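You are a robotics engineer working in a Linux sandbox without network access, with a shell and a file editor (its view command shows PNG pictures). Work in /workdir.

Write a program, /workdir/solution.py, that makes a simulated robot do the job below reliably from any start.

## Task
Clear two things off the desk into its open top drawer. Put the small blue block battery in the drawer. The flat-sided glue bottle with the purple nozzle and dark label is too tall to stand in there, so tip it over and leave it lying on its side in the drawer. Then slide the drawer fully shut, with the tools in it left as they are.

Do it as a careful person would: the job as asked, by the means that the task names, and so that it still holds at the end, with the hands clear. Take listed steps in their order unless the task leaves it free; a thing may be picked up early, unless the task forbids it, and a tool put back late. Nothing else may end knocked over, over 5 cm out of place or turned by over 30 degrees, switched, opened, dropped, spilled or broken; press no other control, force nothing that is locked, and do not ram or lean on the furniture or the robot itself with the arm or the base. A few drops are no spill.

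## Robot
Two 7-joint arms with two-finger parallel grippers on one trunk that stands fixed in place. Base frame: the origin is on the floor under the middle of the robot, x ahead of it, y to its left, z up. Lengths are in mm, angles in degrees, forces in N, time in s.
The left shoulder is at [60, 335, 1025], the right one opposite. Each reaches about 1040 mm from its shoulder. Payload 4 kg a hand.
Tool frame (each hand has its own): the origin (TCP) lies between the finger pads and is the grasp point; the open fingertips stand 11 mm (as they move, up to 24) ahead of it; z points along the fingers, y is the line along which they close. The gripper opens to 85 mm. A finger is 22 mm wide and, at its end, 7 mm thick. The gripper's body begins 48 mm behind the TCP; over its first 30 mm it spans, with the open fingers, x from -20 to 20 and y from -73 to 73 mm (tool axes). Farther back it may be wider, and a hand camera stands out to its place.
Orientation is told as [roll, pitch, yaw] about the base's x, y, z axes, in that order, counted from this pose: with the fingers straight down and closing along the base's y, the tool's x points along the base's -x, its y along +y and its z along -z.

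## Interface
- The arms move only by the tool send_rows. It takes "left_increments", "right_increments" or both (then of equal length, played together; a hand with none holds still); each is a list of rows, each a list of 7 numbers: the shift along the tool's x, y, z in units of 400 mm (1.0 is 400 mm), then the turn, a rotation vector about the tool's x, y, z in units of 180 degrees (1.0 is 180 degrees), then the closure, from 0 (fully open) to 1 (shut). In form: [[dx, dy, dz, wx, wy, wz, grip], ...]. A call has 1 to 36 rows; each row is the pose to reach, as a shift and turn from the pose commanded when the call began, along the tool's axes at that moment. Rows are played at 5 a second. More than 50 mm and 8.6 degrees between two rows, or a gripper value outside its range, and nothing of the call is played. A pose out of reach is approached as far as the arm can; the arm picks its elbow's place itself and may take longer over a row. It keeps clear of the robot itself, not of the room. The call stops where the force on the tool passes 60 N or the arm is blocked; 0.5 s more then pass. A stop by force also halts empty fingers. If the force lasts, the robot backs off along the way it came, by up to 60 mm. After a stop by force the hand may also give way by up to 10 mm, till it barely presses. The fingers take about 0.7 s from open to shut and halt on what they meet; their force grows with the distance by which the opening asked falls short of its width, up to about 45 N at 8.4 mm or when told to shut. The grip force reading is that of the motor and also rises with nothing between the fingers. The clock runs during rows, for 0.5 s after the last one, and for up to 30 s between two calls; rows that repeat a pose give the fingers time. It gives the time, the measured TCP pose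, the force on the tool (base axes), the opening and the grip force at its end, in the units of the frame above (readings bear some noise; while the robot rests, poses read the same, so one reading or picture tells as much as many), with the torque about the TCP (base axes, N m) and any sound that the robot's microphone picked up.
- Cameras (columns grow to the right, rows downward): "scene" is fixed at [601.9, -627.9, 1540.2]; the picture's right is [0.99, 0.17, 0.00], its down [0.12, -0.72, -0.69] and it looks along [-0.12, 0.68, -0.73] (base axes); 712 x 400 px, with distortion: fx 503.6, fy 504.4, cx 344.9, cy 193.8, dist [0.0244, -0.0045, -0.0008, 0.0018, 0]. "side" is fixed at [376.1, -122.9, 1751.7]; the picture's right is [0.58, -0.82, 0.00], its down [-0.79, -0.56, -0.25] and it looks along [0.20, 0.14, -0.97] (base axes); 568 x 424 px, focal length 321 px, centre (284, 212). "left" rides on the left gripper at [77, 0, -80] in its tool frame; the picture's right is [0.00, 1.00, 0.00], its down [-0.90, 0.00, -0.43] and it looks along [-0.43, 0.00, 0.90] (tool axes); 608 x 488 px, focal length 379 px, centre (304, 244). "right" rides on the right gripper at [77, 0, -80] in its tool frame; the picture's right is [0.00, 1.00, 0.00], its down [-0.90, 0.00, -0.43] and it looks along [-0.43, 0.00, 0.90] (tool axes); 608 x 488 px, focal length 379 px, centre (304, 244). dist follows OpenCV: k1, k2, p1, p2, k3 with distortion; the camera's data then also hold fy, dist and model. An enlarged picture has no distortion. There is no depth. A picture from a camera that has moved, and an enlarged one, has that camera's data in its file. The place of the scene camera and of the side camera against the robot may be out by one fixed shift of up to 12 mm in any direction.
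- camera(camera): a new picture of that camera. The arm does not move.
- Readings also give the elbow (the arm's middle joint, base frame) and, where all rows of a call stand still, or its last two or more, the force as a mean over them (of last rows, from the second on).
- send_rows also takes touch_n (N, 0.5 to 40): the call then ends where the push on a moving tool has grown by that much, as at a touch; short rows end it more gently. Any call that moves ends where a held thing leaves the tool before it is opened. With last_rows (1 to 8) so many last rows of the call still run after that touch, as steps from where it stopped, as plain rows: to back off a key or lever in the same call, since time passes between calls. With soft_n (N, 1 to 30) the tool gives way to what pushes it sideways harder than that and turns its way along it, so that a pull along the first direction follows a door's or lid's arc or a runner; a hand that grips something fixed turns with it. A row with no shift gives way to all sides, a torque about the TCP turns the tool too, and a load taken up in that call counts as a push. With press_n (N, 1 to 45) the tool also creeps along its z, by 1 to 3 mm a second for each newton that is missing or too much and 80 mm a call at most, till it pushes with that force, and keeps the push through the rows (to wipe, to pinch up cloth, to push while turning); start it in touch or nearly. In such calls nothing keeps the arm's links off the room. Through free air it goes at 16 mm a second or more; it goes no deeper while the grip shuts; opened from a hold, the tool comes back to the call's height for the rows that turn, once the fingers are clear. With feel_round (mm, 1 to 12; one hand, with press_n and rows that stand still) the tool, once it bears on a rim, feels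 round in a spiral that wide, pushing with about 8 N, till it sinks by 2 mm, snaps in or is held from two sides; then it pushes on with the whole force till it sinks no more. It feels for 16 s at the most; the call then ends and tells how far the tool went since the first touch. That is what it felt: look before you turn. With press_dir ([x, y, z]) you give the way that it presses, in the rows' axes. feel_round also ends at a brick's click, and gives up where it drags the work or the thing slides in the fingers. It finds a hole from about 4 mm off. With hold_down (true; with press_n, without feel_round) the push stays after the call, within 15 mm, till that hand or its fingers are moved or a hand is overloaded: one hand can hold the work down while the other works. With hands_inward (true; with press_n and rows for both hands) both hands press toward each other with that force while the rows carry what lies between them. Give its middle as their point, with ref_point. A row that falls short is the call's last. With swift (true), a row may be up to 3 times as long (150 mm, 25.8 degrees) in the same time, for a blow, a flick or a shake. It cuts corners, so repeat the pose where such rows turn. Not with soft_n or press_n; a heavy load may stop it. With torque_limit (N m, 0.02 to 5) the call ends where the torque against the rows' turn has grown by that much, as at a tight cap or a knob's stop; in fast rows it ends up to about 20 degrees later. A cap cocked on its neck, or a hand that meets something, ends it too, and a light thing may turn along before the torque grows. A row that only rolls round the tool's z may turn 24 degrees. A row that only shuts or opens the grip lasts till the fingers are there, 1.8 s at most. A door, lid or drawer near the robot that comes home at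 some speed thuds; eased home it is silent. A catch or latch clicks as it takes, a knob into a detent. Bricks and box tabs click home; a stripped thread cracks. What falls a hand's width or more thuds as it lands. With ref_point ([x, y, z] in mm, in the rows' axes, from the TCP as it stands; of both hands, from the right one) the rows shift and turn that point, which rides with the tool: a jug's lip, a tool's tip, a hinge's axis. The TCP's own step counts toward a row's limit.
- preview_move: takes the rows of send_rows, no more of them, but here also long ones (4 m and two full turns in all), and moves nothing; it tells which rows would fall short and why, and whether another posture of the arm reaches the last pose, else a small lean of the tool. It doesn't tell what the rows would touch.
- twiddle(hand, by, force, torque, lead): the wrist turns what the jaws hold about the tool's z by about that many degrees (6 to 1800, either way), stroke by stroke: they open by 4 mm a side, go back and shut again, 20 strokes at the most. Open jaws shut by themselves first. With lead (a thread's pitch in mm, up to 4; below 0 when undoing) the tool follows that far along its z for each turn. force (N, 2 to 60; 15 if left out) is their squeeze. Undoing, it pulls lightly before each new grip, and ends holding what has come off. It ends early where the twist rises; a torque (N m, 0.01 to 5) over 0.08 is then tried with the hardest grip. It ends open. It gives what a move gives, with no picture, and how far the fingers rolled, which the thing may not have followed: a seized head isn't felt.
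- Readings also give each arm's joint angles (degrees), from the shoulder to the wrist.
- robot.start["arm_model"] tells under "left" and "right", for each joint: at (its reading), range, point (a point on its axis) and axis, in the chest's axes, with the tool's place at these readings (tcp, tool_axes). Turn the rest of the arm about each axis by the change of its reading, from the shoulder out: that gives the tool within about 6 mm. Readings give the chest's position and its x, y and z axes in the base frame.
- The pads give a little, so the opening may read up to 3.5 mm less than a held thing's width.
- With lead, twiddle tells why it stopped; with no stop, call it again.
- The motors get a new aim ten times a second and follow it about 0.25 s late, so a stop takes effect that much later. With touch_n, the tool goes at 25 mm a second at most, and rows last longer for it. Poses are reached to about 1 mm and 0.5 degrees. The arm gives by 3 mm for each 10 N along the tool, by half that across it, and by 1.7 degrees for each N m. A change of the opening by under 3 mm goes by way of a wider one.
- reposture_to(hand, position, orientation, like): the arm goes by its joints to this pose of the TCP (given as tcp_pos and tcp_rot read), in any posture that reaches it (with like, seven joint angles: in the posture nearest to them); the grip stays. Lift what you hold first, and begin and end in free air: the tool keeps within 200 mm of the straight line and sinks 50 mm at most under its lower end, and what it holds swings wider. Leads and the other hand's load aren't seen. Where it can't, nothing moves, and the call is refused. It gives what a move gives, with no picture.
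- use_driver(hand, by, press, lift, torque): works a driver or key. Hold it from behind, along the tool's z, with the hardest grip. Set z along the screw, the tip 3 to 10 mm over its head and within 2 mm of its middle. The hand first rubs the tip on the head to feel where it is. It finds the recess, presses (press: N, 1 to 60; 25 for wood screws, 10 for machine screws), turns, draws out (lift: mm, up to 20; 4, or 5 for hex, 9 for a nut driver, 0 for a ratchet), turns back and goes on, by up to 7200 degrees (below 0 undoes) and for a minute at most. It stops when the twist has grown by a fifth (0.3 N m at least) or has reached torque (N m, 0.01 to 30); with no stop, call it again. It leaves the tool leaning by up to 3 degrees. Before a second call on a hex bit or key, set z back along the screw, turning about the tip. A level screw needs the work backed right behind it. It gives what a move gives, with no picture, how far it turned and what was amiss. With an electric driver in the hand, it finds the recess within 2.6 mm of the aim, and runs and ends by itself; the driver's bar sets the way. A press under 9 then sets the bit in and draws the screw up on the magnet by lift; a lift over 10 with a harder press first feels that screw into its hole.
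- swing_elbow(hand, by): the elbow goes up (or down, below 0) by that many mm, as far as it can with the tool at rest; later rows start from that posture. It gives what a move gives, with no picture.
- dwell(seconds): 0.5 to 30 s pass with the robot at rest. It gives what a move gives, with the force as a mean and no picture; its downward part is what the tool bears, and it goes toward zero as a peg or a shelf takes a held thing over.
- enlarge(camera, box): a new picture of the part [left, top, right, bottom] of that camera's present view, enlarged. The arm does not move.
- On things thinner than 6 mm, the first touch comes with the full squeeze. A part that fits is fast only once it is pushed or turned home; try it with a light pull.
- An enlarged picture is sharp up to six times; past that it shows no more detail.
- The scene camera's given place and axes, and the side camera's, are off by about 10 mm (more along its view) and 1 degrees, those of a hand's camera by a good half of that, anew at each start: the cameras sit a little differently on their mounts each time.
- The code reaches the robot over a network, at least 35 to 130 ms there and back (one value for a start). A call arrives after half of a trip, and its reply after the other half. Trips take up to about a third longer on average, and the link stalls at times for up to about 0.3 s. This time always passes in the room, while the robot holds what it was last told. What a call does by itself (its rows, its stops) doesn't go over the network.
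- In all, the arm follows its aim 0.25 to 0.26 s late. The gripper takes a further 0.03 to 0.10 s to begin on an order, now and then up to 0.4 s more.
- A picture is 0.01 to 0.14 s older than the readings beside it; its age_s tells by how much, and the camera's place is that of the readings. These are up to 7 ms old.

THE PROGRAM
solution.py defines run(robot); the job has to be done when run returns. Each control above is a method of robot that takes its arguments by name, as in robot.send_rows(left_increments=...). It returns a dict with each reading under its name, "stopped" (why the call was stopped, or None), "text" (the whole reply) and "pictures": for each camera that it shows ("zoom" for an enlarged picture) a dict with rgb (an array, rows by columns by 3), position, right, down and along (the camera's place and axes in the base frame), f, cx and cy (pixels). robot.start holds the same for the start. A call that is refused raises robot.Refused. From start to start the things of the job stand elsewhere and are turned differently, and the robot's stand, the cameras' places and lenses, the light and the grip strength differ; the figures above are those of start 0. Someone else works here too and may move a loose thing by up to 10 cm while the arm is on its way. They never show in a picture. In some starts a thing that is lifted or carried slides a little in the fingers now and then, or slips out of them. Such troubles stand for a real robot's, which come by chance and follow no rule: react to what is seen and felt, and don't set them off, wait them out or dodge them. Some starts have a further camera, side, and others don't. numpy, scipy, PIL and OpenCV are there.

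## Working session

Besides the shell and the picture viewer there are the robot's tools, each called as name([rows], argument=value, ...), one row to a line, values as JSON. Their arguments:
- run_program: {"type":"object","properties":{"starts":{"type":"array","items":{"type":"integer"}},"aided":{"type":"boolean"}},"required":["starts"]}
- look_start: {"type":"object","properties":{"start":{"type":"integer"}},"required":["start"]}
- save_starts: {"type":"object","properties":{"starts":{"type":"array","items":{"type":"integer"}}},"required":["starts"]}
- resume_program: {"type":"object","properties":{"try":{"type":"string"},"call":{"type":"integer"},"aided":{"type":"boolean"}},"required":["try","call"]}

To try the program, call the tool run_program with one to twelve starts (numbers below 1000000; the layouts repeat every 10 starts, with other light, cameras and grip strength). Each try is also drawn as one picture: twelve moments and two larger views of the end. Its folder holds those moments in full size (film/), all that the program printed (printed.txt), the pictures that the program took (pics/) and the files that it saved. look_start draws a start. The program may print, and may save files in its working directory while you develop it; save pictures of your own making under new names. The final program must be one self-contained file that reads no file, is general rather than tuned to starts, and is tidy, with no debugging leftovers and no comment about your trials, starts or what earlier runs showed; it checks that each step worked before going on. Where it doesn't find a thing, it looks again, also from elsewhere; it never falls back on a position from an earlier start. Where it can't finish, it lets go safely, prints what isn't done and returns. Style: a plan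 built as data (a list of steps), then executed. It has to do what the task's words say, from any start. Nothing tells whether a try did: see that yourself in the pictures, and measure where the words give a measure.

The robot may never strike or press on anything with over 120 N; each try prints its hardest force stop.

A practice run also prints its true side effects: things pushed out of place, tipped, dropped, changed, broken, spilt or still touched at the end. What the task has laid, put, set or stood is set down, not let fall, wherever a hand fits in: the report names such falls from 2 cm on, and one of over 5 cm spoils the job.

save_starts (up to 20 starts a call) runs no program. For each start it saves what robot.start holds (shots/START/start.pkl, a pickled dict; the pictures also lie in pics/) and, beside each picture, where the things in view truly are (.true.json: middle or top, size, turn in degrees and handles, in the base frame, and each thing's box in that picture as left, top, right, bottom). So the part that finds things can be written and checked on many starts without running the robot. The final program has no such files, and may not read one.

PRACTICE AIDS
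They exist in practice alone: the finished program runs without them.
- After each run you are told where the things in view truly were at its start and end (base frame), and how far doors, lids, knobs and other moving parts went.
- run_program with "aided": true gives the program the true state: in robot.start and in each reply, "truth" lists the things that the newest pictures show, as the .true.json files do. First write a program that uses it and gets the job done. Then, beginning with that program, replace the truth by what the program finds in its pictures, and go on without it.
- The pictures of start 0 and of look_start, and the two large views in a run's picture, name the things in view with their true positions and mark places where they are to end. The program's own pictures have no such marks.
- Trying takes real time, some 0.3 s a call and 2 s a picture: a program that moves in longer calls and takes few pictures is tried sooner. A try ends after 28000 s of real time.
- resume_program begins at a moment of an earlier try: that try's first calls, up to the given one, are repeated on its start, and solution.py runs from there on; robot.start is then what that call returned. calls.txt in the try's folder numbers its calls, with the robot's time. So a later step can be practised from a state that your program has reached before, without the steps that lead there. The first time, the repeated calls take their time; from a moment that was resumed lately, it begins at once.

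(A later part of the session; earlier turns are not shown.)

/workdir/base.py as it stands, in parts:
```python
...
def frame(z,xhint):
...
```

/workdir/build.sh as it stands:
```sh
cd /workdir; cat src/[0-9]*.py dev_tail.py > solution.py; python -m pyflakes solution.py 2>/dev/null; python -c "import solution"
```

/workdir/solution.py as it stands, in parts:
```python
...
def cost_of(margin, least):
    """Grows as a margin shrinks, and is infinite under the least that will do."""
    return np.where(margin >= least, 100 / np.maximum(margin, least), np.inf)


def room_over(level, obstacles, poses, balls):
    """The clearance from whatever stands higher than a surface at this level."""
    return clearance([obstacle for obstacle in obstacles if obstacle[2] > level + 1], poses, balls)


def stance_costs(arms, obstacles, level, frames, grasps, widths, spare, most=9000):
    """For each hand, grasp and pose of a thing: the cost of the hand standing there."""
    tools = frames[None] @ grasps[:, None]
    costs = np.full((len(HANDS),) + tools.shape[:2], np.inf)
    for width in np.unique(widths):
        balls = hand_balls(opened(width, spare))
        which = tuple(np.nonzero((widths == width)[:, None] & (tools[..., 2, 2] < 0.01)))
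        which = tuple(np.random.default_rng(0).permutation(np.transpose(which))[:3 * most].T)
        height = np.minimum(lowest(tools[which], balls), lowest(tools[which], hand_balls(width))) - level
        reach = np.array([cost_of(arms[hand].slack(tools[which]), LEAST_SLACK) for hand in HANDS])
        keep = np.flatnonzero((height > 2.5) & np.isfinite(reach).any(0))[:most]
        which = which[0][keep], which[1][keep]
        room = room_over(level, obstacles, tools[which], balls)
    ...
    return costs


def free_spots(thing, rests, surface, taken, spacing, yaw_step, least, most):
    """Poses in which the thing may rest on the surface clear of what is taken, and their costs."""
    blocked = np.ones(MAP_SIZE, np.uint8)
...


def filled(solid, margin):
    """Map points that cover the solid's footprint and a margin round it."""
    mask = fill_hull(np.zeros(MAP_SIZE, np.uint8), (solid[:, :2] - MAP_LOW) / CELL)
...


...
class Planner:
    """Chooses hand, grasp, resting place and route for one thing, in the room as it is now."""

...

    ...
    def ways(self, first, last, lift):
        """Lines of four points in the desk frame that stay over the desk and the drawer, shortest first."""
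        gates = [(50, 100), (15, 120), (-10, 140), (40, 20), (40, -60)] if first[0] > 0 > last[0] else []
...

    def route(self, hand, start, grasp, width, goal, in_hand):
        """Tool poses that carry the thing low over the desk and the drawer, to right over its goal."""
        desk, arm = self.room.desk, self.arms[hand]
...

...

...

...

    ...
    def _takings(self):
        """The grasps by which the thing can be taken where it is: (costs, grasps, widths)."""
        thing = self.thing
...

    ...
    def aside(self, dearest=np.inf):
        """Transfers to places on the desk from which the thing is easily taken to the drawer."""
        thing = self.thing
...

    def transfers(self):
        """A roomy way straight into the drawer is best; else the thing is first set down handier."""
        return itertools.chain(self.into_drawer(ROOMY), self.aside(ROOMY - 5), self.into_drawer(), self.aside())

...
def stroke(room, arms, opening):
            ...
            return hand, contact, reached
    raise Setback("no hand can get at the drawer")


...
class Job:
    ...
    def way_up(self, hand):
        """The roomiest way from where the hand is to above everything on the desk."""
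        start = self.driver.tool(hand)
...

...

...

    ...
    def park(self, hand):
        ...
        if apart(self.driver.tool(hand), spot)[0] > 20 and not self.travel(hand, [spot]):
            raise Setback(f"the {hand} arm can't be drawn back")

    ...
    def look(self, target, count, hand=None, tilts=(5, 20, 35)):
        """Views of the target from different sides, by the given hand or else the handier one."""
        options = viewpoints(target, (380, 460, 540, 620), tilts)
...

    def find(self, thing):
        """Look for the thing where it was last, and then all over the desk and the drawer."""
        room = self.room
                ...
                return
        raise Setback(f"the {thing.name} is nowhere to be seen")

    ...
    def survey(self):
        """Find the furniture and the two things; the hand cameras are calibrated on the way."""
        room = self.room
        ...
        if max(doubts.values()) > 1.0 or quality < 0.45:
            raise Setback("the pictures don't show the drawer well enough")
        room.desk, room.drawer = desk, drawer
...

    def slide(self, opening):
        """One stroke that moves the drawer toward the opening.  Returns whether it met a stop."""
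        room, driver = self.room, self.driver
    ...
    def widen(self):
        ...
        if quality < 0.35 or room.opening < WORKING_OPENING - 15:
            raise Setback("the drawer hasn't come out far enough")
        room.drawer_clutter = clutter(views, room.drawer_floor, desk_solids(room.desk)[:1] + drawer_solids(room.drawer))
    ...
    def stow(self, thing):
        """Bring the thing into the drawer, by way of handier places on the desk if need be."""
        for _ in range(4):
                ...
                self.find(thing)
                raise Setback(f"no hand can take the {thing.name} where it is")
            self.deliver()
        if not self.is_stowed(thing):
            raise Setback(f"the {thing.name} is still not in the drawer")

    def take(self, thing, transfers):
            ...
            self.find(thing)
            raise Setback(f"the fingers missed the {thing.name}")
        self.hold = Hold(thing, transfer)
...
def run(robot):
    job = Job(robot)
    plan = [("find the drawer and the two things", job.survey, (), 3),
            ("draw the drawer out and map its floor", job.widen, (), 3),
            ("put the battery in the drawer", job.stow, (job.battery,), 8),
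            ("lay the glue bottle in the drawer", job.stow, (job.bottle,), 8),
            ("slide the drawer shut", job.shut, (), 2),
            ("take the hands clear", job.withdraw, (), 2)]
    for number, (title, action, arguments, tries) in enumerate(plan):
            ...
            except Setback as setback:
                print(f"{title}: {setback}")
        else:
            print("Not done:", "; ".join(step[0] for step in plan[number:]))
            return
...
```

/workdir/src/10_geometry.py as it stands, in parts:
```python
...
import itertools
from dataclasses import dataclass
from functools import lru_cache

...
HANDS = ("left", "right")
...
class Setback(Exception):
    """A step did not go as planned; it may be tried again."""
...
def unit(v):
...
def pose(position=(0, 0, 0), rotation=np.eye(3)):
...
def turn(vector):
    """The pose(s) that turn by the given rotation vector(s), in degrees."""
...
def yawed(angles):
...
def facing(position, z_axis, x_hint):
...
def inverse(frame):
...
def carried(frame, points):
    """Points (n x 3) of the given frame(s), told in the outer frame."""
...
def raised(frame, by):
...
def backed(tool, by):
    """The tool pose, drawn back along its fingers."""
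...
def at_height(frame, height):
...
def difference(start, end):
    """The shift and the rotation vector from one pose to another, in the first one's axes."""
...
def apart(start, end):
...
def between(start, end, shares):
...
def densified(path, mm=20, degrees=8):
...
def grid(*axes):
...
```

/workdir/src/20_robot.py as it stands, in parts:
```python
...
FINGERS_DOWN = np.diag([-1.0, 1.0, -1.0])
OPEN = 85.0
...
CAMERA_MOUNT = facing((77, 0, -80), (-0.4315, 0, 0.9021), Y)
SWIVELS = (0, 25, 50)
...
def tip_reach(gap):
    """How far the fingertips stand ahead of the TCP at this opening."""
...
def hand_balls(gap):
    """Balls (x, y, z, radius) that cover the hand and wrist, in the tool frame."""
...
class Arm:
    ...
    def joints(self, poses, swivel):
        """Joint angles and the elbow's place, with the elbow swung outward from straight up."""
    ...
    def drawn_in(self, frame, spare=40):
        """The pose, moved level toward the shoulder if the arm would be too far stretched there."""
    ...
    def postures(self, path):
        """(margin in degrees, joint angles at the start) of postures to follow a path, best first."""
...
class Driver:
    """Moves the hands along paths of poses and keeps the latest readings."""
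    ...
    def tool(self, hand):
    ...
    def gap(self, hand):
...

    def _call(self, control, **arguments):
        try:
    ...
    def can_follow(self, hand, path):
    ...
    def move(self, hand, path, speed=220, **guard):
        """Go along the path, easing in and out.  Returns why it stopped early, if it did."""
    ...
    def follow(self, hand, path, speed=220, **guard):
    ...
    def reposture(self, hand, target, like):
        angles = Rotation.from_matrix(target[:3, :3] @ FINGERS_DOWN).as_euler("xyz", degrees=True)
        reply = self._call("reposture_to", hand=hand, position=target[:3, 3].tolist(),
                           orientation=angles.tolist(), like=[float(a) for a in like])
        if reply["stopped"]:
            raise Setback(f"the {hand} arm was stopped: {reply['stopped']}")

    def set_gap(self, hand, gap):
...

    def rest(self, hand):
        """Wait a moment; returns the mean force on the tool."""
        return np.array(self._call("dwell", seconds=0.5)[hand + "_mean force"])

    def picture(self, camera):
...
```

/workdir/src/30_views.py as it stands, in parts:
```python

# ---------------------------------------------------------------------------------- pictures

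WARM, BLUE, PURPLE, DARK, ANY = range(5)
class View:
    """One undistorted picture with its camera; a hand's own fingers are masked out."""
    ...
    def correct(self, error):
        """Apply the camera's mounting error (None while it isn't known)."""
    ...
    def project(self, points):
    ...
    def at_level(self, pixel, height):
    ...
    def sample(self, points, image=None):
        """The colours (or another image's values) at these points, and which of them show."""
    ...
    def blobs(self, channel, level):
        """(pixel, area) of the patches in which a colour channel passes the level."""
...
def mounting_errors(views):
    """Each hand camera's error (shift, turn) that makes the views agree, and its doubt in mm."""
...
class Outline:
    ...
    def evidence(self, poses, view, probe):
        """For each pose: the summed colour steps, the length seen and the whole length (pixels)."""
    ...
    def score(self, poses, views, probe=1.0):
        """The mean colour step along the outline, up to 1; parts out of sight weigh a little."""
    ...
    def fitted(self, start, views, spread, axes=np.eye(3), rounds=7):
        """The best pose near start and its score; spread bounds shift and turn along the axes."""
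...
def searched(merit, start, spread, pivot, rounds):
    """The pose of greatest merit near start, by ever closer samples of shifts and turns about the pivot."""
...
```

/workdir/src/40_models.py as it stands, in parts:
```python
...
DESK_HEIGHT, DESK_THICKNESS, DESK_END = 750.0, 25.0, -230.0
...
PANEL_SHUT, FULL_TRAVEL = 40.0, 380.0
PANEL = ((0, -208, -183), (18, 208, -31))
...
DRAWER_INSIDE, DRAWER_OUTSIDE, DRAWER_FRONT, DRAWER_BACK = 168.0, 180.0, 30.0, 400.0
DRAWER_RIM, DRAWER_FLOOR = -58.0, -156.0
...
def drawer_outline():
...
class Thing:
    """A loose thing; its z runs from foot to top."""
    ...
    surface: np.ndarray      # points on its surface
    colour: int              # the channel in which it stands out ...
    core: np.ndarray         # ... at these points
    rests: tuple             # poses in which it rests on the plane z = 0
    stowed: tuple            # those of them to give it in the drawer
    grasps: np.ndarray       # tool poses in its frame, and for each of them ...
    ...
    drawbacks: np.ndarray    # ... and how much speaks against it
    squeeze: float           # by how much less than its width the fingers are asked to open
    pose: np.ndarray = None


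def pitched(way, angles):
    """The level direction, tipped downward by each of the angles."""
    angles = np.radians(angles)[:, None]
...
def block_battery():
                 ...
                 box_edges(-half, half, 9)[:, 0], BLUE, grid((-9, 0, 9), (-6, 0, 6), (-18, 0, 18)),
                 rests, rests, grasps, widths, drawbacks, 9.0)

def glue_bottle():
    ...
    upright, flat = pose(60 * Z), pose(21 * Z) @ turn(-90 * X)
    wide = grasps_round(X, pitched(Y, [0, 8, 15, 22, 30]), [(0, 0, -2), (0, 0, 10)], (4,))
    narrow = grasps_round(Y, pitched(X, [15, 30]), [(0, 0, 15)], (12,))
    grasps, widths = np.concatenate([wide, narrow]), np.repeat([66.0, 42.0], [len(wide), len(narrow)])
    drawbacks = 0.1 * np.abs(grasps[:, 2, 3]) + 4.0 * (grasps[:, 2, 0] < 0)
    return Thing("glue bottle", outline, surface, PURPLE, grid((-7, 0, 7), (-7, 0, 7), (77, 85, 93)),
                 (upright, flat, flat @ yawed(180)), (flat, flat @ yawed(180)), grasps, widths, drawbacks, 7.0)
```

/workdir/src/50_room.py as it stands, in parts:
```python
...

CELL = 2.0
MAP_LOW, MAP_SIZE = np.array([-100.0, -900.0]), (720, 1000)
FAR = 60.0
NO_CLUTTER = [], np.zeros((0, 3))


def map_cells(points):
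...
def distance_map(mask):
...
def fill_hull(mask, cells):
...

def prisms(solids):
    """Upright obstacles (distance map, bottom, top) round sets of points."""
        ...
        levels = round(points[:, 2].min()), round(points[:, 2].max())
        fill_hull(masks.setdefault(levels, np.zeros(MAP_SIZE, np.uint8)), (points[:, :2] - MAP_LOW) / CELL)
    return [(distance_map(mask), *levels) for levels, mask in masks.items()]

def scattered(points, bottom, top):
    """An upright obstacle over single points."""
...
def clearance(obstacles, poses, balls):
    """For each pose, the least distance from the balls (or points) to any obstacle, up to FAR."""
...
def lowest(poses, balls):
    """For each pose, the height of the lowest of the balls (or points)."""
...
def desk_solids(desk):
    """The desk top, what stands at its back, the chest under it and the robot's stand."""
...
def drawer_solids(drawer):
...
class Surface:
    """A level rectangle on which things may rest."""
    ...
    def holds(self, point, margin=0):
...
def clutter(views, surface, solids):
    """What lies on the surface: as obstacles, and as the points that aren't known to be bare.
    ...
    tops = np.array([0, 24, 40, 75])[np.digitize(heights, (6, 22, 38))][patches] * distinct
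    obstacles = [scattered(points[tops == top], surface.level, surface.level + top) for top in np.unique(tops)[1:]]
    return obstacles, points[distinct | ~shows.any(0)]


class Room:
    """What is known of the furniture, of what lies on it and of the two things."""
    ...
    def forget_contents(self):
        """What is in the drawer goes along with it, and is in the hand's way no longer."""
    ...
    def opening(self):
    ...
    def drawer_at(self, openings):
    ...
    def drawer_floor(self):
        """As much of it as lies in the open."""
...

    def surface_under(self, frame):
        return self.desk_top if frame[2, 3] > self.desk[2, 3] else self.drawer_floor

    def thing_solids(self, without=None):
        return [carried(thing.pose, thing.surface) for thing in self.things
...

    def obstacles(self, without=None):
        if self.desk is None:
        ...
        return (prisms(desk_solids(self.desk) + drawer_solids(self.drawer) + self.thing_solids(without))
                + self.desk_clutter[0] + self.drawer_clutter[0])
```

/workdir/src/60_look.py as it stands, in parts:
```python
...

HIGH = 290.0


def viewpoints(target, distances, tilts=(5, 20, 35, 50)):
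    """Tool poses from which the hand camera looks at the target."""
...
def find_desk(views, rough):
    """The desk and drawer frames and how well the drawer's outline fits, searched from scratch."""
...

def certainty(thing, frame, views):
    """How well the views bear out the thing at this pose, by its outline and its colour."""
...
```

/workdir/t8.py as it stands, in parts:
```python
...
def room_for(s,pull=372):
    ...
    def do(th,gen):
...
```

View /workdir/viz/s.png

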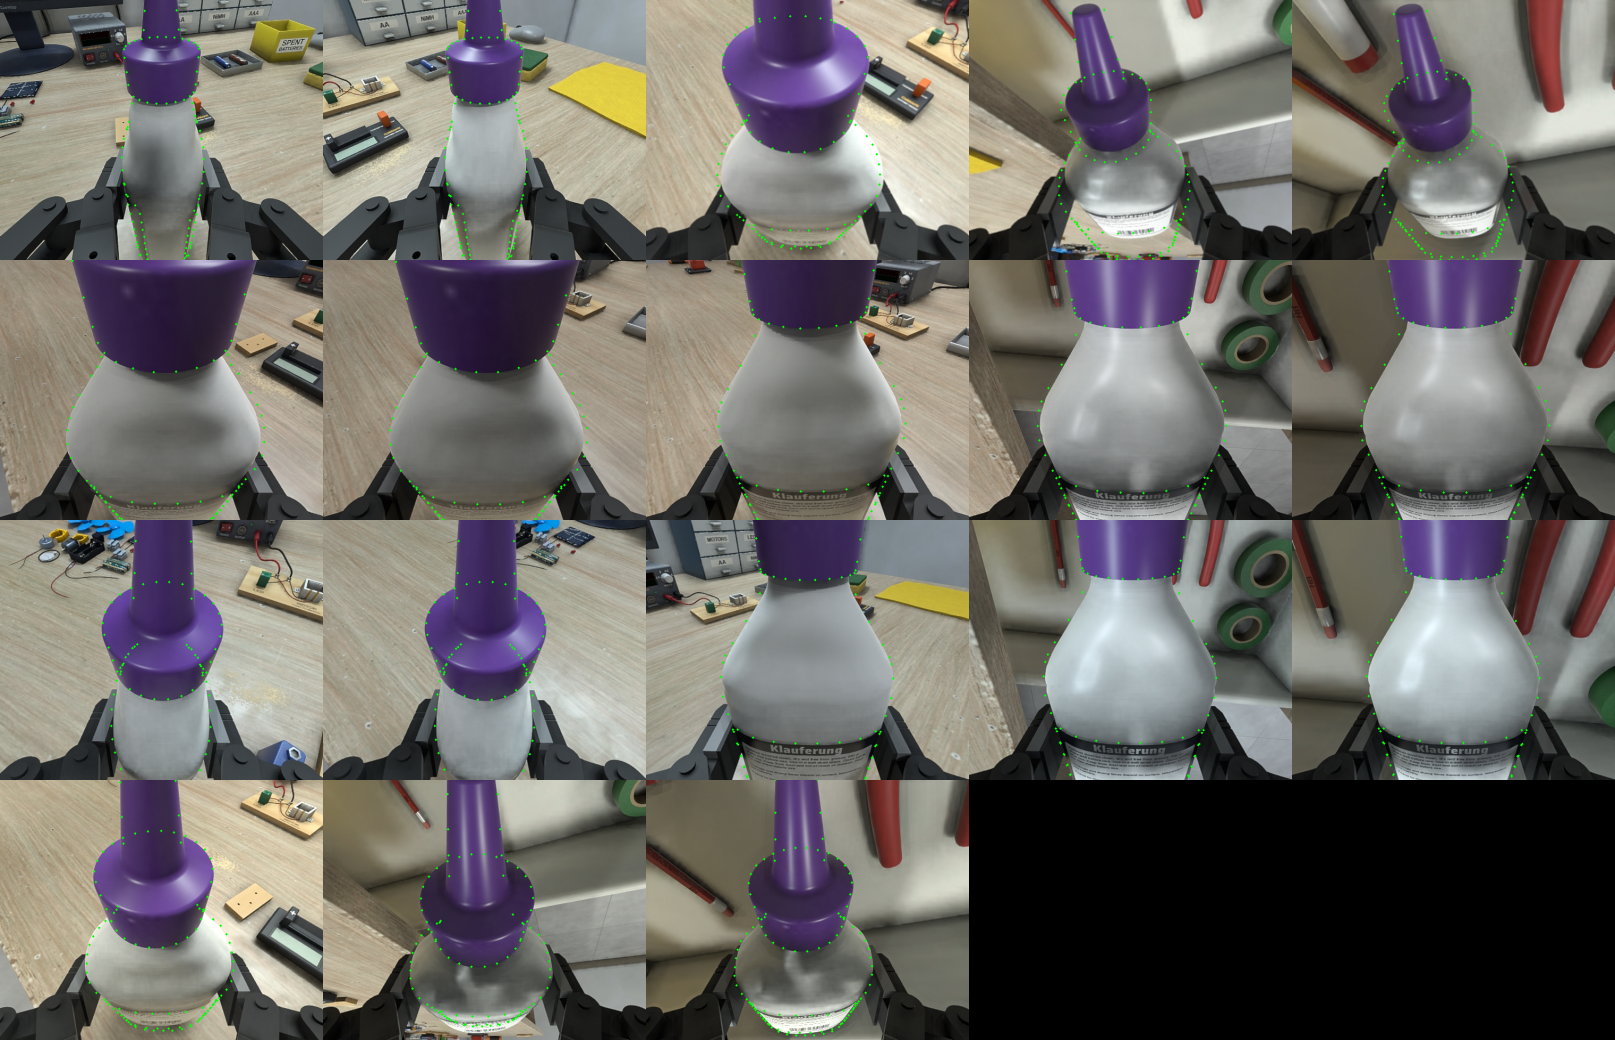

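```bash
cd /workdir && cp -r src src_v1 && python - <<'EOF'
def sub(p,pairs):
    s=open(p).read()
    for a,b in pairs:
        assert s.count(a)==1,(p,a,s.count(a))
        s=s.replace(a,b)
    open(p,'w').write(s)
sub('src/20_robot.py',[
('''    def _call(self, control, **arguments):''','''    def elbow_is_inward(self, hand):
        arm = self.arms[hand]
        return (self.readings[hand + "_elbow"][1] - arm.shoulder[1]) * arm.side < -30

    def _call(self, control, **arguments):'''),
('''        angles = Rotation.from_matrix(target[:3, :3] @ FINGERS_DOWN).as_euler("xyz", degrees=True)
        reply = self._call("reposture_to", hand=hand, position=target[:3, 3].tolist(),
                           orientation=angles.tolist(), like=[float(a) for a in like])
        if reply["stopped"]:
            raise Setback(f"the {hand} arm was stopped: {reply['stopped']}")
''','''        """Go by the joints to the target, in a posture like the given one.  Returns whether it did."""
        angles = Rotation.from_matrix(target[:3, :3] @ FINGERS_DOWN).as_euler("xyz", degrees=True)
        try:
            return not self._call("reposture_to", hand=hand, position=target[:3, 3].tolist(),
                                  orientation=angles.tolist(), like=like.tolist())["stopped"]
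        except Setback:
            return False
'''),
('''    def rest(self, hand):
        """Wait a moment; returns the mean force on the tool."""
        return np.array(self._call("dwell", seconds=0.5)[hand + "_mean force"])
''','''    def is_holding(self, hand):
        """Whether something keeps the fingers from closing as far as they are asked to."""
        return self.set_gap(hand, self.asked_gap[hand]) > self.asked_gap[hand] + 3
'''),
])
sub('src/40_models.py',[
('''    colour: int              # the channel in which it stands out ...
    core: np.ndarray         # ... at these points
''','''    colour: int              # the channel in which it stands out ...
    core: np.ndarray         # ... at these points
    tinted: tuple            # convex parts of that colour, by which it is watched in the hand
'''),
('''    squeeze: float           # by how much less than its width the fingers are asked to open
    pose: np.ndarray = None
''','''    pose: np.ndarray = None
    located: bool = False    # whether a look has borne out the pose since it was last disturbed
    fell: bool = False       # whether it came to its place by slipping from the hand
    false_alarms: int = 0    # how often it seemed to have been moved and hadn't
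'''),
('''                 rests, rests, grasps, widths, drawbacks, 9.0)''','''                 (), rests, rests, grasps, widths, drawbacks)'''),
('''[(0, 0, -2), (0, 0, 10)], (4,))''','''[(0, 0, z) for z in (-12, -2, 8)], (4,))'''),
('''    drawbacks = 0.1 * np.abs(grasps[:, 2, 3]) + 4.0 * (grasps[:, 2, 0] < 0)
    return Thing("glue bottle", outline, surface, PURPLE, grid((-7, 0, 7), (-7, 0, 7), (77, 85, 93)),
                 (upright, flat, flat @ yawed(180)), (flat, flat @ yawed(180)), grasps, widths, drawbacks, 7.0)''',
'''    drawbacks = 0.15 * np.abs(grasps[:, 2, 3] + 6) + 4.0 * (grasps[:, 2, 0] < 0)
    lying = flat, flat @ yawed(180)
    return Thing("glue bottle", outline, surface, PURPLE, grid((-7, 0, 7), (-7, 0, 7), (77, 85, 93)),
                 (np.vstack([cap[0], cap[-1], nozzle[0]]), np.vstack(nozzle[::4])),
                 (upright, *lying), lying, grasps, widths, drawbacks)'''),
])
sub('src/50_room.py',[
('''    def obstacles(self, without=None):''','''    def is_inside_drawer(self, thing):
        """Whether the thing lies in the drawer, low enough to pass under the desk."""
        x, y, z = carried(inverse(self.drawer) @ thing.pose, thing.surface).T
        return x.min() > DRAWER_FRONT - 8 and np.abs(y).max() < DRAWER_INSIDE + 8 and z.max() < DRAWER_RIM

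    def in_sight(self, thing, eye):
        """Whether nothing known stands between the eye and the thing."""
        lines = np.linspace(eye, carried(thing.pose, thing.core), 50).reshape(-1, 3)
        return clearance(self.obstacles(without=thing), np.eye(4)[None], lines)[0] > 0

    def obstacles(self, without=None):'''),
])
s=open('src/60_look.py').read()
s=s[:s.index('def certainty')]+'''
def colour_share(thing, frame, views):
    """How much of the thing's colour shows where it should at this pose; None if that is out of sight."""
    samples = [view.sample(carried(frame, thing.core)) for view in views]
    coloured = np.concatenate([colours[shows, thing.colour] > TINT for colours, shows in samples])
    return min(1, coloured.mean() / 0.55) if len(coloured) > len(thing.core) / 3 else None


def certainty(thing, frame, views):
    """How well the views bear out the thing at this pose, by its outline and its colour."""
    steps, seen, whole = sum(thing.outline.evidence(frame[None], view, 1.5) for view in views)[:, 0]
    due = whole * min(0.6, 1.5 / len(views))
    return steps / max(seen, due, 1) * (colour_share(thing, frame, views) or 0)


def resting_guesses(thing, views, surfaces):
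    """A few rough poses of the thing on the surfaces, from the patches of its colour."""
    guesses = []
    for view in views:
        patches = view.blobs(thing.colour, TINT + 0.02)
        for (pixel, area), surface, rest in itertools.product(patches, surfaces, thing.rests):
            landmark = carried(rest, thing.core).mean(0)
            spot = view.at_level(pixel, surface.level + landmark[2])
            size = np.sqrt(area) * np.linalg.norm(spot - view.eye) / view.focal[0]
            if 12 < size < 60 and surface.holds(spot, -30):
                guesses.append(pose(spot) @ yawed(np.arange(0, 360, 18)) @ pose(-landmark) @ rest)
    scores = [thing.outline.score(turned, views, 4) for turned in guesses]
    distinct = []
    for k in np.argsort([-score.max() for score in scores])[:5]:
        guess = guesses[k][scores[k].argmax()]
        if not any(np.less(apart(guess, other), (8, 20)).all() for other in distinct):
            distinct.append(guess)
    return distinct


def locate(thing, views, surfaces):
    """The pose of the thing on one of the surfaces that best fits the views, and its certainty."""
    fits = [thing.outline.fitted(guess, views, (5, 5, 0, 0, 0, 14), rounds=4)[0]
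            for guess in resting_guesses(thing, views, surfaces)]
    if not fits:
        return None, 0.0
    rough = max(fits, key=lambda fit: certainty(thing, fit, views))
    found, _ = max((thing.outline.fitted(rough @ half, views, (1.5, 1.5, 0, 0, 0, 6), rounds=5)
                    for half in yawed([0, 180])), key=lambda fit: fit[1])
    return found, certainty(thing, found, views)


def tint_overlap(thing, frames, view):
    """For each pose: how well the thing's tinted parts cover what shows its colour, up to 1."""
    shows = view.open[::2, ::2]
    seen = (view.colours[::2, ::2, thing.colour] > TINT) & shows
    overlaps = []
    for parts in zip(*(view.project(carried(frames, part))[..., ::-1] / 2 for part in thing.tinted)):
        mask = np.zeros(seen.shape, np.uint8)
        for part in parts:
            fill_hull(mask, part)
        mask = (mask > 0) & shows
        overlaps.append(np.count_nonzero(mask & seen) / max(np.count_nonzero(mask | seen), 1))
    return np.array(overlaps)


def held_pose(thing, view, tool, grasp):
    """The pose of the held thing, which may have slid lengthwise and swung between the pads."""
    expected = tool @ inverse(grasp)
    pads = facing(tool[:3, 3], expected[:3, 2], np.cross(tool[:3, 1], expected[:3, 2]))
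    slide, skew, pitch = grid(range(-36, 37, 3), range(-8, 9, 4), range(-24, 25, 3)).T[..., None]
    guesses = pads @ turn(skew * X + pitch * Y) @ pose(slide * Z) @ inverse(pads) @ expected
    guess = guesses[tint_overlap(thing, guesses, view).argmax()]
    found = searched(lambda frames, _: tint_overlap(thing, frames, view), guess, (0, 0, 3, 2, 2, 0), pads, 8)
    return found if tint_overlap(thing, found[None], view)[0] > 0.6 else expected
'''
s=s.replace('HIGH = 290.0\n','HIGH = 290.0\nTINT = 0.12\n')
open('src/60_look.py','w').write(s)
EOF
cat t8.py t9.py t2.py
```

```text
from t2 import *
def room_for(s,pull=372):
    V=[v for v in views(s) if v.hand and v.tag!='start']; T=truth(s)
    B=block_battery(); G=glue_bottle(); R=Room([B,G]); R.desk=T['desk']; R.drawer=T['drawer']
    G.pose=T['bottle']@pose((0,0,60-87.5)); B.pose=T['battery']@pose((0,0,22.5-24))
    R.desk_clutter=clutter(V,R.desk_top,R.thing_solids())
    S=R.drawer_floor; S.high=(312,162)
    obs,taken=clutter([v for v in V if v.tag=='drawer'],S,desk_solids(R.desk)[:1]+drawer_solids(R.drawer))
    new=R.drawer_at(pull); M=new@inverse(R.drawer); R.drawer=new
    pencil=carried(new,np.c_[np.linspace(323,338,90),np.linspace(96,-76,90),np.zeros(90)]); pencil=np.vstack([pencil+new[:3,0]*d for d in(-4,0,4)])
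    o2=[]
    for d,b,t in obs:
        c=np.argwhere(d==0)*CELL+MAP_LOW; o2.append(scattered(carried(M,np.c_[c,0*c[:,0]]),b,t))
    R.drawer_clutter=o2+[scattered(pencil,594,618)],np.vstack([carried(M,taken),pencil])
    st=start(s); return R,{h:Arm(h,st) for h in HANDS},B,G
if __name__=='__main__':
  for s in map(int,sys.argv[1:]):
    R,arms,B,G=room_for(s)
    def do(th,gen):
        t0=time.time(); p=next(gen,None)
        if p is None: print(s,th.name,'NONE %.1f'%(time.time()-t0)); return None
        full=[backed(th.pose@p.grasp,110),th.pose@p.grasp,*p.route,p.goal@p.grasp]
        print(s,th.name,'t %.1f'%(time.time()-t0),'margins',[int(m) for m,_ in arms[p.hand].postures(full)][:3],'lift %.0f'%(p.route[0][2,3]-full[1][2,3]))
        th.pose=p.goal; return p
    for th in (B,G):
      for leg in range(3):
        p=do(th,Planner(R,arms,th).transfers())
        if p is None: do(G,Planner(R,arms,G).aside())
        elif p.goal[2,3]<750: break
from t8 import *
for s in (1,5,6,7,9,10):
    R,arms,B,G=room_for(s,300); t0=time.time()
    h,c,r=stroke(R,arms,372); print(s,'pull',h,r,c[:3,3],c[:3,2]*10,c[:3,0])
    R.drawer=R.drawer_at(372); R.forget_contents()
    while R.opening>1:
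        h,c,r=stroke(R,arms,0); print('   push',h,round(r),c[:3,3],c[:3,2]*10,c[:3,0],round(time.time()-t0,1)); R.drawer=R.drawer_at(r)
from dev import *
from sheet import sheet
def rec(s): return pickle.load(open(f'runs/005_start{s}/rec.pkl','rb'))
if __name__=='__main__':
    r=rec(int(sys.argv[1]))
    sheet([x['pic']['rgb'][...,::-1] for x in r if x['tag']!='start'],'viz/s.png',3,400)
def views(s):
    r=rec(s); E=pickle.load(open('errs.pkl','rb'))[s]
    V=[View(x['pic'],x['hand'],x['gap']) for x in r]
    for v,x in zip(V,r):
        v.tag=x['tag']
        if v.hand: v.correct(E[v.hand])
    return V
def overlay(v,outline,P,size=200,k=None,draw=True,R=None):
    c=v.project(P[:3,3]); 
    if R is None: R=np.linalg.norm(outline.middle,axis=1).max()*1.15
    r=R*v.focal[0]/np.linalg.norm(P[:3,3]-v.eye); k=size/2/r
    M=np.array([[k,0,size/2-k*c[0]],[0,k,size/2-k*c[1]]])
    im=cv2.warpAffine(v.rgb[...,::-1].copy(),M,(size,size),flags=cv2.INTER_CUBIC)
    if draw:
        eye=(inverse(P)@np.r_[v.eye,1])[:3]
        f,s=(np.sum(n*(eye-outline.middle),1)>0 for n in(outline.first,outline.second))
        on=f!=s
        for m in v.project(carried(P,outline.middle[on])):
            p=M@np.r_[m,1]; cv2.circle(im,(int(round(p[0])),int(round(p[1]))),1,(0,255,0),-1)
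    return im
def surfaces(T):
    return [Surface(T['desk'],(0,DESK_END),(DESK_WORK_DEPTH,1000)),Surface(raised(T['drawer'],DRAWER_FLOOR),(DRAWER_FRONT,-168),(DRAWER_BACK,168))]
def err(P,W):
    if P is None: return 'none'
    best=min((difference(W@h,P) for h in yawed([0,180])),key=lambda d:np.linalg.norm(d[1]))
    return '%5.1f %5.1f'%(np.linalg.norm(best[0]),np.linalg.norm(best[1]))
```

```bash
cd /workdir && cat > src/70_plan.py <<'EOF'


# ---------------------------------------------------------------------------------- planning

LEAST_ROOM, LEAST_SLACK = 4.0, 6.0         # to obstacles, and to the end of the arm's reach
CARRY_ROOM = 12.0
SPARE_TO_TAKE, SPARE_TO_LEAVE = 24.0, 12.0  # how much wider than the thing the fingers open
APPROACH = 110.0                           # the straight way along the fingers to a thing
HOVER = 30.0                               # the height from which a thing is lowered slowly
STANDOFF = 14.0                            # of the fingertips from the drawer's panel
ROOMY = 42.0                               # the cost up to which a transfer counts as easy
GATES = ((50, 100), (15, 120), (-10, 140), (40, 20), (40, -60))  # from over the desk to over the drawer


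def opened(width, spare):
    return min(OPEN, width + spare)


def cost_of(margin, least):
    """Grows as a margin shrinks, and is infinite under the least that will do."""
    return np.where(margin >= least, 100 / np.maximum(margin, least), np.inf)


def room_over(level, obstacles, poses, balls):
    """The clearance from whatever stands higher than a surface at this level."""
    return clearance([obstacle for obstacle in obstacles if obstacle[2] > level + 1], poses, balls)


def stance_costs(arms, obstacles, level, frames, grasps, widths, spare, most=9000):
    """For each hand, grasp and pose of a thing: the cost of the hand standing there."""
    tools = frames[None] @ grasps[:, None]
    costs = np.full((len(HANDS),) + tools.shape[:2], np.inf)
    for width in np.unique(widths):
        balls = hand_balls(opened(width, spare))
        downward = np.argwhere((widths == width)[:, None] & (tools[..., 2, 2] < 0.01))
        which = tuple(np.random.default_rng(0).permutation(downward)[:3 * most].T)
        height = np.minimum(lowest(tools[which], balls), lowest(tools[which], hand_balls(width))) - level
        reach = np.array([cost_of(arms[hand].slack(tools[which]), LEAST_SLACK) for hand in HANDS])
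        keep = np.flatnonzero((height > 2.5) & np.isfinite(reach).any(0))[:most]
        which = which[0][keep], which[1][keep]
        room = room_over(level, obstacles, tools[which], balls)
        costs[:, which[0], which[1]] = reach[:, keep] + cost_of(room, LEAST_ROOM) + 15 / height[keep]
    return costs


def free_spots(thing, rests, surface, taken, spacing, yaw_step, least, most):
    """Poses in which the thing may rest on the surface clear of what is taken, and their costs."""
    rim = grid(*zip(np.subtract(surface.low, 6), np.add(surface.high, 6)), [0])
    blocked = 1 - footprint(carried(surface.frame, rim))
    blocked.flat[map_cells(taken)] = 1
    distance = distance_map(blocked)
    spots = surface.points(spacing).reshape(-1, 3)
    spots = spots[distance.take(map_cells(spots)) > least + 8]
    frames, rooms = [], []
    for rest, yaw in itertools.product(rests, range(0, 360, yaw_step)):
        turned = pose(rotation=surface.frame[:3, :3]) @ yawed(yaw) @ rest
        room = distance.take(map_cells(spots[:, None] + carried(turned, thing.surface))).min(1, initial=FAR)
        best = np.argsort(-room, kind="stable")[:min(most, np.count_nonzero(room >= least))]
        frames.append(pose(spots[best]) @ turned)
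        rooms.append(room[best])
    return np.concatenate(frames), cost_of(np.concatenate(rooms), least)


def filled(solid, margin):
    """Map points that cover the solid's footprint and a margin round it."""
    cells = np.argwhere(distance_map(footprint(solid)) <= margin)
    return np.c_[cells * CELL + MAP_LOW, np.zeros(len(cells))]


def drawer_spots(room, thing):
    """Places for the thing on the drawer's bare floor that leave room for what is to follow."""
    taken = [room.drawer_clutter.taken] + [filled(solid, 0) for solid in room.thing_solids(thing)]
    for later in room.things_after(thing):
        frames, costs = drawer_spots(room, later)
        taken += [filled(carried(frames[k], later.surface), 20) for k in np.argsort(costs)[:100:10]]
    search = (10, 30, 2 * LEAST_ROOM, 60) if room.things_after(thing) else (4, 6, LEAST_ROOM, 40)
    return free_spots(thing, thing.stowed, room.drawer_floor, np.vstack(taken), *search)


def desk_spots(room, thing):
    """Places for the thing on the desk's front part, well away from the other thing."""
    front = Surface(room.desk, (25, DESK_END + 30), (260, 560))
    taken = [room.desk_clutter.taken] + [filled(solid, 90) for solid in room.thing_solids(thing)]
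    return free_spots(thing, thing.rests, front, np.vstack(taken), 25, 20, 12, 200)


def ways(first, last):
    """Lines of four points in the desk frame that stay over the desk and the drawer, shortest first."""
    if first[0] < 0 < last[0]:
        return ways(last, first)[:, ::-1]
    gates = GATES if first[0] > 0 > last[0] else [(first + 2 * last) / 3]
    detours = grid(range(60, 300, 70), range(0, 400, 90)) if first[0] > 0 else []
    lines = np.array([(first, via, gate, last) for gate in gates for via in [(first + gate) / 2, *detours]])
    lengths = np.linalg.norm(np.diff(lines, axis=1), axis=2).sum(1)
    return lines[np.argsort(lengths - 2 * np.minimum(lines[:, 2, 0], 40))]


@dataclass
class Transfer:
    """One way of holding a thing and setting it down."""
    hand: str
    grasp: np.ndarray        # the tool's pose in the thing's frame
    width: float
    goal: np.ndarray
    route: list              # tool poses from where it is lifted to right over its goal

    @property
    def end(self):
        return self.goal @ self.grasp

    def onward_path(self):
        """The way of the hand from lifting the thing to leaving it, in a few poses."""
        return [*self.route[::3], self.end, backed(self.end, APPROACH)]


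class Planner:
    """Chooses hand, grasp, resting place and route for one thing, in the room as it is now."""

    def __init__(self, room, arms, thing, held=False):
        self.room, self.arms, self.thing, self.held = room, arms, thing, held
        self.obstacles = room.obstacles(without=thing)

    def stances(self, frames, grasps, widths, spare):
        level = self.room.surface_under(frames[0]).level if len(frames) else 0
        return stance_costs(self.arms, self.obstacles, level, frames, grasps, widths, spare)

    def open_ways(self, goal, lift):
        """The ways to the goal on whose middle line nothing stands in the way at this height."""
        desk = self.room.desk
        lines = ways(*carried(inverse(desk), np.array([self.thing.pose[:3, 3], goal[:3, 3]]))[:, :2])
        points = np.linspace(lines[:, :-1], lines[:, 1:], 8, endpoint=False, axis=2)
        points = points.reshape(len(lines), -1, 2)[:, 4:-6]
        points = carried(desk, np.insert(points, 2, lift + 20, axis=2))
        room = clearance(self.obstacles, pose(points), np.zeros((1, 3))).min(1)
        return lines[room >= min(FAR, lift + 20) - 1][:25]

    def route(self, hand, grasp, width, goal):
        """Tool poses that carry the thing low over the desk and the drawer, to right over its goal."""
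        desk, arm, start = self.room.desk, self.arms[hand], self.thing.pose
        load = np.insert(carried(inverse(grasp), self.thing.surface), 3, 0, axis=1)
        balls = np.vstack([hand_balls(width), load])
        over_goal = at_height(goal, max(start[2, 3], goal[2, 3] + HOVER))
        if self.held and np.less(apart(start, over_goal), (50, 30)).all():
            tools = densified([start @ grasp, over_goal @ grasp], 6, 4)
            if clearance(self.obstacles, tools[len(tools) // 2:], balls).min() > LEAST_ROOM:
                return [tools[-1]]
        on_desk = carried(inverse(desk), np.array([start[:3, 3], goal[:3, 3]]))[:, 0].max() > 0
        level = desk[2, 3] + (0 if on_desk else DRAWER_RIM)
        steps = np.linspace(0, 3, 10)

        def along(way, share, lift):
            """The given share of the turn is done by the way's third point."""
            places = np.transpose([np.interp(steps, range(4), side) for side in way.T] + [0 * steps])
            turns = between(start, goal, np.interp(steps, (0, 2, 3), (0, share, 1)))[:, :3, :3]
            tools = pose(carried(desk, places), turns) @ grasp
            tools[:, 2, 3] += level + lift - lowest(tools, balls)
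            return tools

        def suits_arm(tools):
            return self.held or arm.postures([start @ grasp, *tools, goal @ grasp])[0][0] > 5

        def is_clear(tools):
            return clearance(self.obstacles, tools, balls).min() > CARRY_ROOM

        for lift in (20, 45, 90, 200):
            lines = self.open_ways(goal, lift)
            shares = [s for s in (0.6, 0.85, 0.15) if len(lines) and suits_arm(along(lines[0], s, lift))]
            for way, share in itertools.product(lines, shares):
                tools = along(way, share, lift)
                if (arm.slack(tools).min() > LEAST_SLACK and is_clear(tools)
                        and is_clear(densified(tools, 12, 8)) and suits_arm(tools)):
                    return list(tools)
        return None

    def is_free(self, hand, frame, grasp, width, spare, top):
        """Whether the open hand can come and go at the thing, and the shut hand pass up to the top."""
        tool, level = frame @ grasp, self.room.surface_under(frame).level
        coming, rising = densified([tool, backed(tool, APPROACH)]), densified([tool, top])
        room = min(room_over(level, self.obstacles, coming, hand_balls(opened(width, spare))).min(),
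                   room_over(level, self.obstacles, rising, hand_balls(width)).min())
        slack = self.arms[hand].slack(np.concatenate([coming, rising])).min()
        return room >= LEAST_ROOM and slack > LEAST_SLACK

    def _transfers(self, costs, grasps, widths, goals):
        """The transfers that prove free all along, cheapest first; costs go by hand, grasp and goal."""
        start, tried = self.thing.pose, set()
        costs = costs + apart(start, goals)[1] / 60
        for index in np.argsort(costs, axis=None)[:np.isfinite(costs).sum()]:
            side, k, spot = np.unravel_index(index, costs.shape)
            hand, grasp, width, goal = HANDS[side], grasps[k], widths[k], goals[spot]
            kind = side, k, *np.round(2 * goal[:3, :3].ravel()), *np.round(goal[:2, 3] / 40)
            if kind in tried:
                continue
            tried.add(kind)
            if len(tried) > 60:
                return
            ends = [backed(start @ grasp, APPROACH), start @ grasp, goal @ grasp]
            route = (self.held or self.arms[hand].postures(ends)[0][0] > 8) and self.route(hand, grasp, width, goal)
            if (route and self.is_free(hand, goal, grasp, width, SPARE_TO_LEAVE, route[-1])
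                    and (self.held or self.is_free(hand, start, grasp, width, SPARE_TO_TAKE, route[0]))):
                yield Transfer(hand, grasp, width, goal, route)

    def _takings(self):
        """The grasps by which the thing can be taken where it is: (costs, grasps, widths)."""
        thing = self.thing
        costs = self.stances(thing.pose[None], thing.grasps, thing.widths, SPARE_TO_TAKE)
        usable = np.isfinite(costs).any((0, 2))
        return (costs + thing.drawbacks[:, None])[:, usable], thing.grasps[usable], thing.widths[usable]

    def into_drawer(self, dearest=np.inf):
        """Transfers straight into the drawer."""
        taking, grasps, widths = self._takings()
        goals, goal_costs = drawer_spots(self.room, self.thing)
        costs = taking + self.stances(goals, grasps, widths, SPARE_TO_LEAVE) + goal_costs
        yield from self._transfers(np.where(costs < dearest, costs, np.inf), grasps, widths, goals)

    def aside(self, dearest=np.inf):
        """Transfers to places on the desk from which the thing is easily taken to the drawer."""
        thing = self.thing
        taking, grasps, widths = self._takings()
        if not len(grasps):
            return
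        goals, goal_costs = drawer_spots(self.room, thing)
        onward = self.stances(goals, thing.grasps, thing.widths, SPARE_TO_LEAVE) + goal_costs
        onward = onward.min(2, initial=np.inf) + thing.drawbacks
        best = np.argsort(onward.min(0))[:12]
        spots, spot_costs = desk_spots(self.room, thing)
        again = self.stances(spots, thing.grasps[best], thing.widths[best], SPARE_TO_TAKE)
        onward = (again + onward[:, best, None]).min((0, 1))
        spots, spot_costs = spots[onward < dearest], (spot_costs + onward)[onward < dearest]
        spot_costs += apart(thing.pose, spots)[0] / 200
        costs = taking + self.stances(spots, grasps, widths, SPARE_TO_LEAVE) + spot_costs
        yield from self._transfers(costs, grasps, widths, spots)

    def transfers(self):
        """A roomy way straight into the drawer is best; else the thing is first set down handier."""
        return itertools.chain(self.into_drawer(ROOMY), self.aside(ROOMY - 5), self.into_drawer(), self.aside())

    def deliveries(self, hand, grasp, width, goal):
        """Ways to set down what the hand holds: at the goal, or else near it on the same surface."""
        spots = desk_spots if self.room.surface_under(goal).level > DESK_HEIGHT - 50 else drawer_spots
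        for goals, goal_costs in ((goal[None], 0), spots(self.room, self.thing)):
            costs = self.stances(goals, grasp[None], np.array([width]), SPARE_TO_LEAVE) + goal_costs
            costs[1 - HANDS.index(hand)] = np.inf
            yield from self._transfers(costs + apart(goal, goals)[0] / 30, grasp[None], [width], goals)


def panel_contacts(pulling):
    """Poses, in the drawer's frame, in which shut fingertips bear on its panel from behind or in front."""
    if pulling:
        options = [((PANEL[1][0], y, PANEL[1][2] - 16), (0, lean, -1))
                   for y, lean in grid((0, -60, 60, -110, 110), (0, -0.3, 0.3))]
    else:
        options = [((0, y, z), (np.sin(pitch), lean * np.sin(pitch), -np.cos(pitch)))
                   for y, z, pitch, lean in grid((0, -80, 80, -160, 160), (-55, -150),
                                                 np.radians([12, 30, 45, 60, 75]), (0, -0.4, 0.4))]
    contacts = np.array([backed(facing(point, way, side * X), tip_reach(0))
                         for (point, way), side in itertools.product(options, (-1, 1))])
    balls = hand_balls(0.0)
    tips = carried(contacts, balls[balls[:, 2] > 20, :3])[..., 0]
    contacts[:, 0, 3] += PANEL[1][0] - tips.min(1) if pulling else -tips.max(1)
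    return contacts


def strokes(room, arms, opening):
    """Ways to move the drawer toward this opening, best first: (hand, contact pose, how far it gets)."""
    balls, pulling = hand_balls(0.0), opening > room.opening
    contacts = panel_contacts(pulling)
    entries = room.drawer @ pose(STANDOFF * (X if pulling else -X)) @ contacts
    entering = np.array([backed(entries, by) for by in (0, 25, 50, 80)])
    contacts = contacts[clearance(room.obstacles(), entering, balls).min(0) > 8]
    openings = np.linspace(room.opening, opening, int(abs(opening - room.opening) / 25) + 2)
    tools = room.drawer_at(openings)[:, None] @ contacts
    free = np.minimum(clearance(prisms(desk_solids(room.desk) + room.thing_solids()), tools, balls), 30)
    found = []
    for hand in HANDS:
        margin = np.minimum.accumulate(np.minimum(free, arms[hand].slack(tools) / 2))
        for contact, margins, path in zip(contacts, margin.T, tools.swapaxes(0, 1)):
            last = np.count_nonzero(margins > 12) - 1
            if last > 0:
                crossing = -arms[hand].side * path[last, 1, 3] / 400
                drawback = abs(contact[1, 3]) / 40 + 10 * abs(contact[1, 2]) - margins[last] / 2 + crossing
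                found.append((-last, drawback, hand, contact, openings[last], path[[0, last]]))
    for _, _, hand, contact, reached, path in sorted(found, key=lambda item: item[:2]):
        if arms[hand].postures(path)[0][0] > 15:
            yield hand, contact, reached
EOF
python - <<'EOF'
def sub(p,pairs):
    s=open(p).read()
    for a,b in pairs:
        assert s.count(a)==1,(p,a,s.count(a))
        s=s.replace(a,b)
    open(p,'w').write(s)
sub('/workdir/src/50_room.py',[
('''CELL = 2.0
MAP_LOW, MAP_SIZE = np.array([-100.0, -900.0]), (720, 1000)
FAR = 60.0
NO_CLUTTER = [], np.zeros((0, 3))
''','''CELL = 2.0                                 # of the floor plan in which obstacles are kept
MAP_LOW, MAP_SIZE = np.array([-100.0, -900.0]), (720, 1000)
FAR = 60.0                                 # clearances are not told beyond this

Clutter = namedtuple("Clutter", "obstacles taken")
NO_CLUTTER = Clutter([], np.zeros((0, 3)))
'''),
('''def prisms(solids):''','''def footprint(points):
    return fill_hull(np.zeros(MAP_SIZE, np.uint8), (points[:, :2] - MAP_LOW) / CELL)


def prisms(solids):'''),
('''        fill_hull(masks.setdefault(levels, np.zeros(MAP_SIZE, np.uint8)), (points[:, :2] - MAP_LOW) / CELL)
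''','''        masks[levels] = masks.get(levels, 0) | footprint(points)
'''),
('''    obstacles = [scattered(points[tops == top], surface.level, surface.level + top) for top in np.unique(tops)[1:]]
    return obstacles, points[distinct | ~shows.any(0)]''','''    obstacles = [scattered(points[tops == top], surface.level, surface.level + top)
                 for top in np.unique(tops[tops > 0])]
    return Clutter(obstacles, points[distinct | ~shows.any(0)])'''),
('''self.desk_clutter[0] + self.drawer_clutter[0])''','''self.desk_clutter.obstacles + self.drawer_clutter.obstacles)
'''),
('''    def thing_solids(self''','''    def things_after(self, thing):
        return self.things[self.things.index(thing) + 1:]

    def thing_solids(self'''),
])
sub('/workdir/src/10_geometry.py',[('from dataclasses import dataclass\n','from collections import namedtuple\nfrom dataclasses import dataclass\n')])
EOF
cat > src/80_job.py <<'EOF'


# --------------------------------------------------------------------------------------- job

SURE = 0.33                                # the certainty from which a thing counts as found
WORKING_OPENING = FULL_TRAVEL - 8
SQUEEZE = 12.0                             # how much narrower than a thing the fingers are asked to be


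class Job:
    """The steps of the plan, and the moves and looks that they are made of."""

    def __init__(self, robot):
        self.driver = Driver(robot)
        self.arms = self.driver.arms
        self.battery, self.bottle = block_battery(), glue_bottle()
        self.room = Room([self.battery, self.bottle])
        self.errors = dict.fromkeys(HANDS)
        self.views = [View(picture, camera if camera in HANDS else None)
                      for camera, picture in robot.start["pictures"].items()]
        self.drawer_views = []

    # Moving an empty hand

    def over(self, hand, frame, height=HIGH, spare=40):
        return self.arms[hand].drawn_in(at_height(frame, max(frame[2, 3], DESK_HEIGHT + height)), spare)

    def way_up(self, hand):
        """The roomiest way from where the hand is to above everything on the desk."""
        start = self.driver.tool(hand)
        if start[2, 3] > DESK_HEIGHT + HIGH - 5:
            return []
        steps = [start, backed(start, 50), backed(start, APPROACH), raised(start, 90)]
        if self.room.desk is not None:
            steps.append(pose(-100 * self.room.desk[:3, 0]) @ start)
        obstacles, balls = self.room.obstacles(), hand_balls(self.driver.asked_gap[hand])

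        def tightness(way):
            poses = densified([start, *way], 10)
            if self.arms[hand].slack(poses[-1]) < 0:
                return np.inf
            return round(np.sum(1 / (1 + clearance(obstacles, poses, balls).clip(0, 35)) - 1 / 36), 2)

        return min(([step, self.over(hand, step)] for step in steps), key=tightness)

    def travel(self, hand, path):
        """Bring the hand to the path's first pose, which is high up, if it can then follow the rest."""
        driver = self.driver
        way = self.way_up(hand)
        if way:
            driver.follow(hand, way, 150)
        if not driver.can_follow(hand, path):
            driver.move(hand, [self.over(hand, driver.tool(hand), HIGH + 70, 110)])
            high = self.over(hand, path[0], HIGH + 70, 110)
            if not any(driver.reposture(hand, high, like) and driver.can_follow(hand, path)
                       for _, like in self.arms[hand].postures([high, *path])[:3]):
                return False
        driver.follow(hand, path[:1])
        return True

    def park(self, hand):
        """Draw the arm back to its own side, elbow and all."""
        driver, arm = self.driver, self.arms[hand]
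        spot = pose((380, 480 * arm.side, 1100)) @ yawed(50 * arm.side) @ pose(rotation=FINGERS_DOWN)
        if apart(driver.tool(hand), spot)[0] > 20 and not self.travel(hand, [spot]):
            raise Setback(f"the {hand} arm can't be drawn back")
        if driver.elbow_is_inward(hand):
            driver.reposture(hand, spot, arm.joints(spot, SWIVELS[1])[0])

    def make_way_for(self, hand):
        self.park(HANDS[1 - HANDS.index(hand)])

    # Looking

    def snap(self, hand):
        view = View(self.driver.picture(hand), hand, self.driver.gap(hand))
        view.correct(self.errors[hand])
        return view

    def look(self, target, count, hand=None, tilts=(5, 20, 35)):
        """Views of the target from different sides, by the given hand or else the handier one."""
        driver, views = self.driver, []
        options = viewpoints(target, (380, 460, 540, 620), tilts)
        options = options[np.abs(options[:, 2, 3] - DESK_HEIGHT - HIGH - 60) < 60]
        options = options[clearance(self.room.obstacles(), options, hand_balls(OPEN)) >= FAR]
        usable = {h: options[self.arms[h].slack(options) > 50] for h in HANDS}
        hand = hand or max(HANDS, key=lambda h: len(usable[h]) / (300 + apart(driver.tool(h), pose(target))[0]))
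        options = usable[hand]
        sights = (options @ CAMERA_MOUNT)[:, :3, 3] - target
        costs = 0.5 * np.linalg.norm(sights, axis=1)
        self.make_way_for(hand)
        for _ in range(min(count, len(options))):
            shift, spin = apart(driver.tool(hand), options)
            order = np.argsort(costs + shift + 3 * spin)[:40]
            direct = (k for k in order if self.arms[hand].postures([driver.tool(hand), options[k]])[0][0] > 5)
            chosen = next(direct, order[0])
            if self.travel(hand, [options[chosen]]):
                if driver.asked_gap[hand] < OPEN - 5:
                    driver.set_gap(hand, OPEN)
                views.append(self.snap(hand))
            angles = np.degrees(np.arccos(np.clip(unit(sights) @ unit(sights[chosen]), -1, 1)))
            costs += 25 * np.maximum(0, 35 - angles)
        return views

    def find(self, thing):
        """Look for the thing where it was last, and then all over the desk and the drawer."""
        room = self.room
        surfaces = room.desk_top, room.drawer_floor
        places = [*carried(room.desk, np.array([(120, 300, 30), (120, -20, 30), (150, 560, 30)])),
                  *carried(room.drawer, np.array([(150, 0, DRAWER_FLOOR)]))]
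        if thing.pose is not None:
            last = thing.pose[:3, 3]
            places = [last] + sorted(places, key=lambda place: np.linalg.norm(place - last))
        for place in places:
            views = self.look(place, 2)
            found, sure = locate(thing, views, surfaces)
            if sure > 0.15 and (sure < SURE + 0.1 or np.linalg.norm(found[:3, 3] - place) > 150):
                views += self.look(found[:3, 3], 2)
                found, sure = locate(thing, views, surfaces)
            if sure > SURE:
                thing.pose, thing.located = found, True
                return
        raise Setback(f"the {thing.name} is nowhere to be seen")

    def find_all(self):
        for thing in self.room.things:
            if not thing.located:
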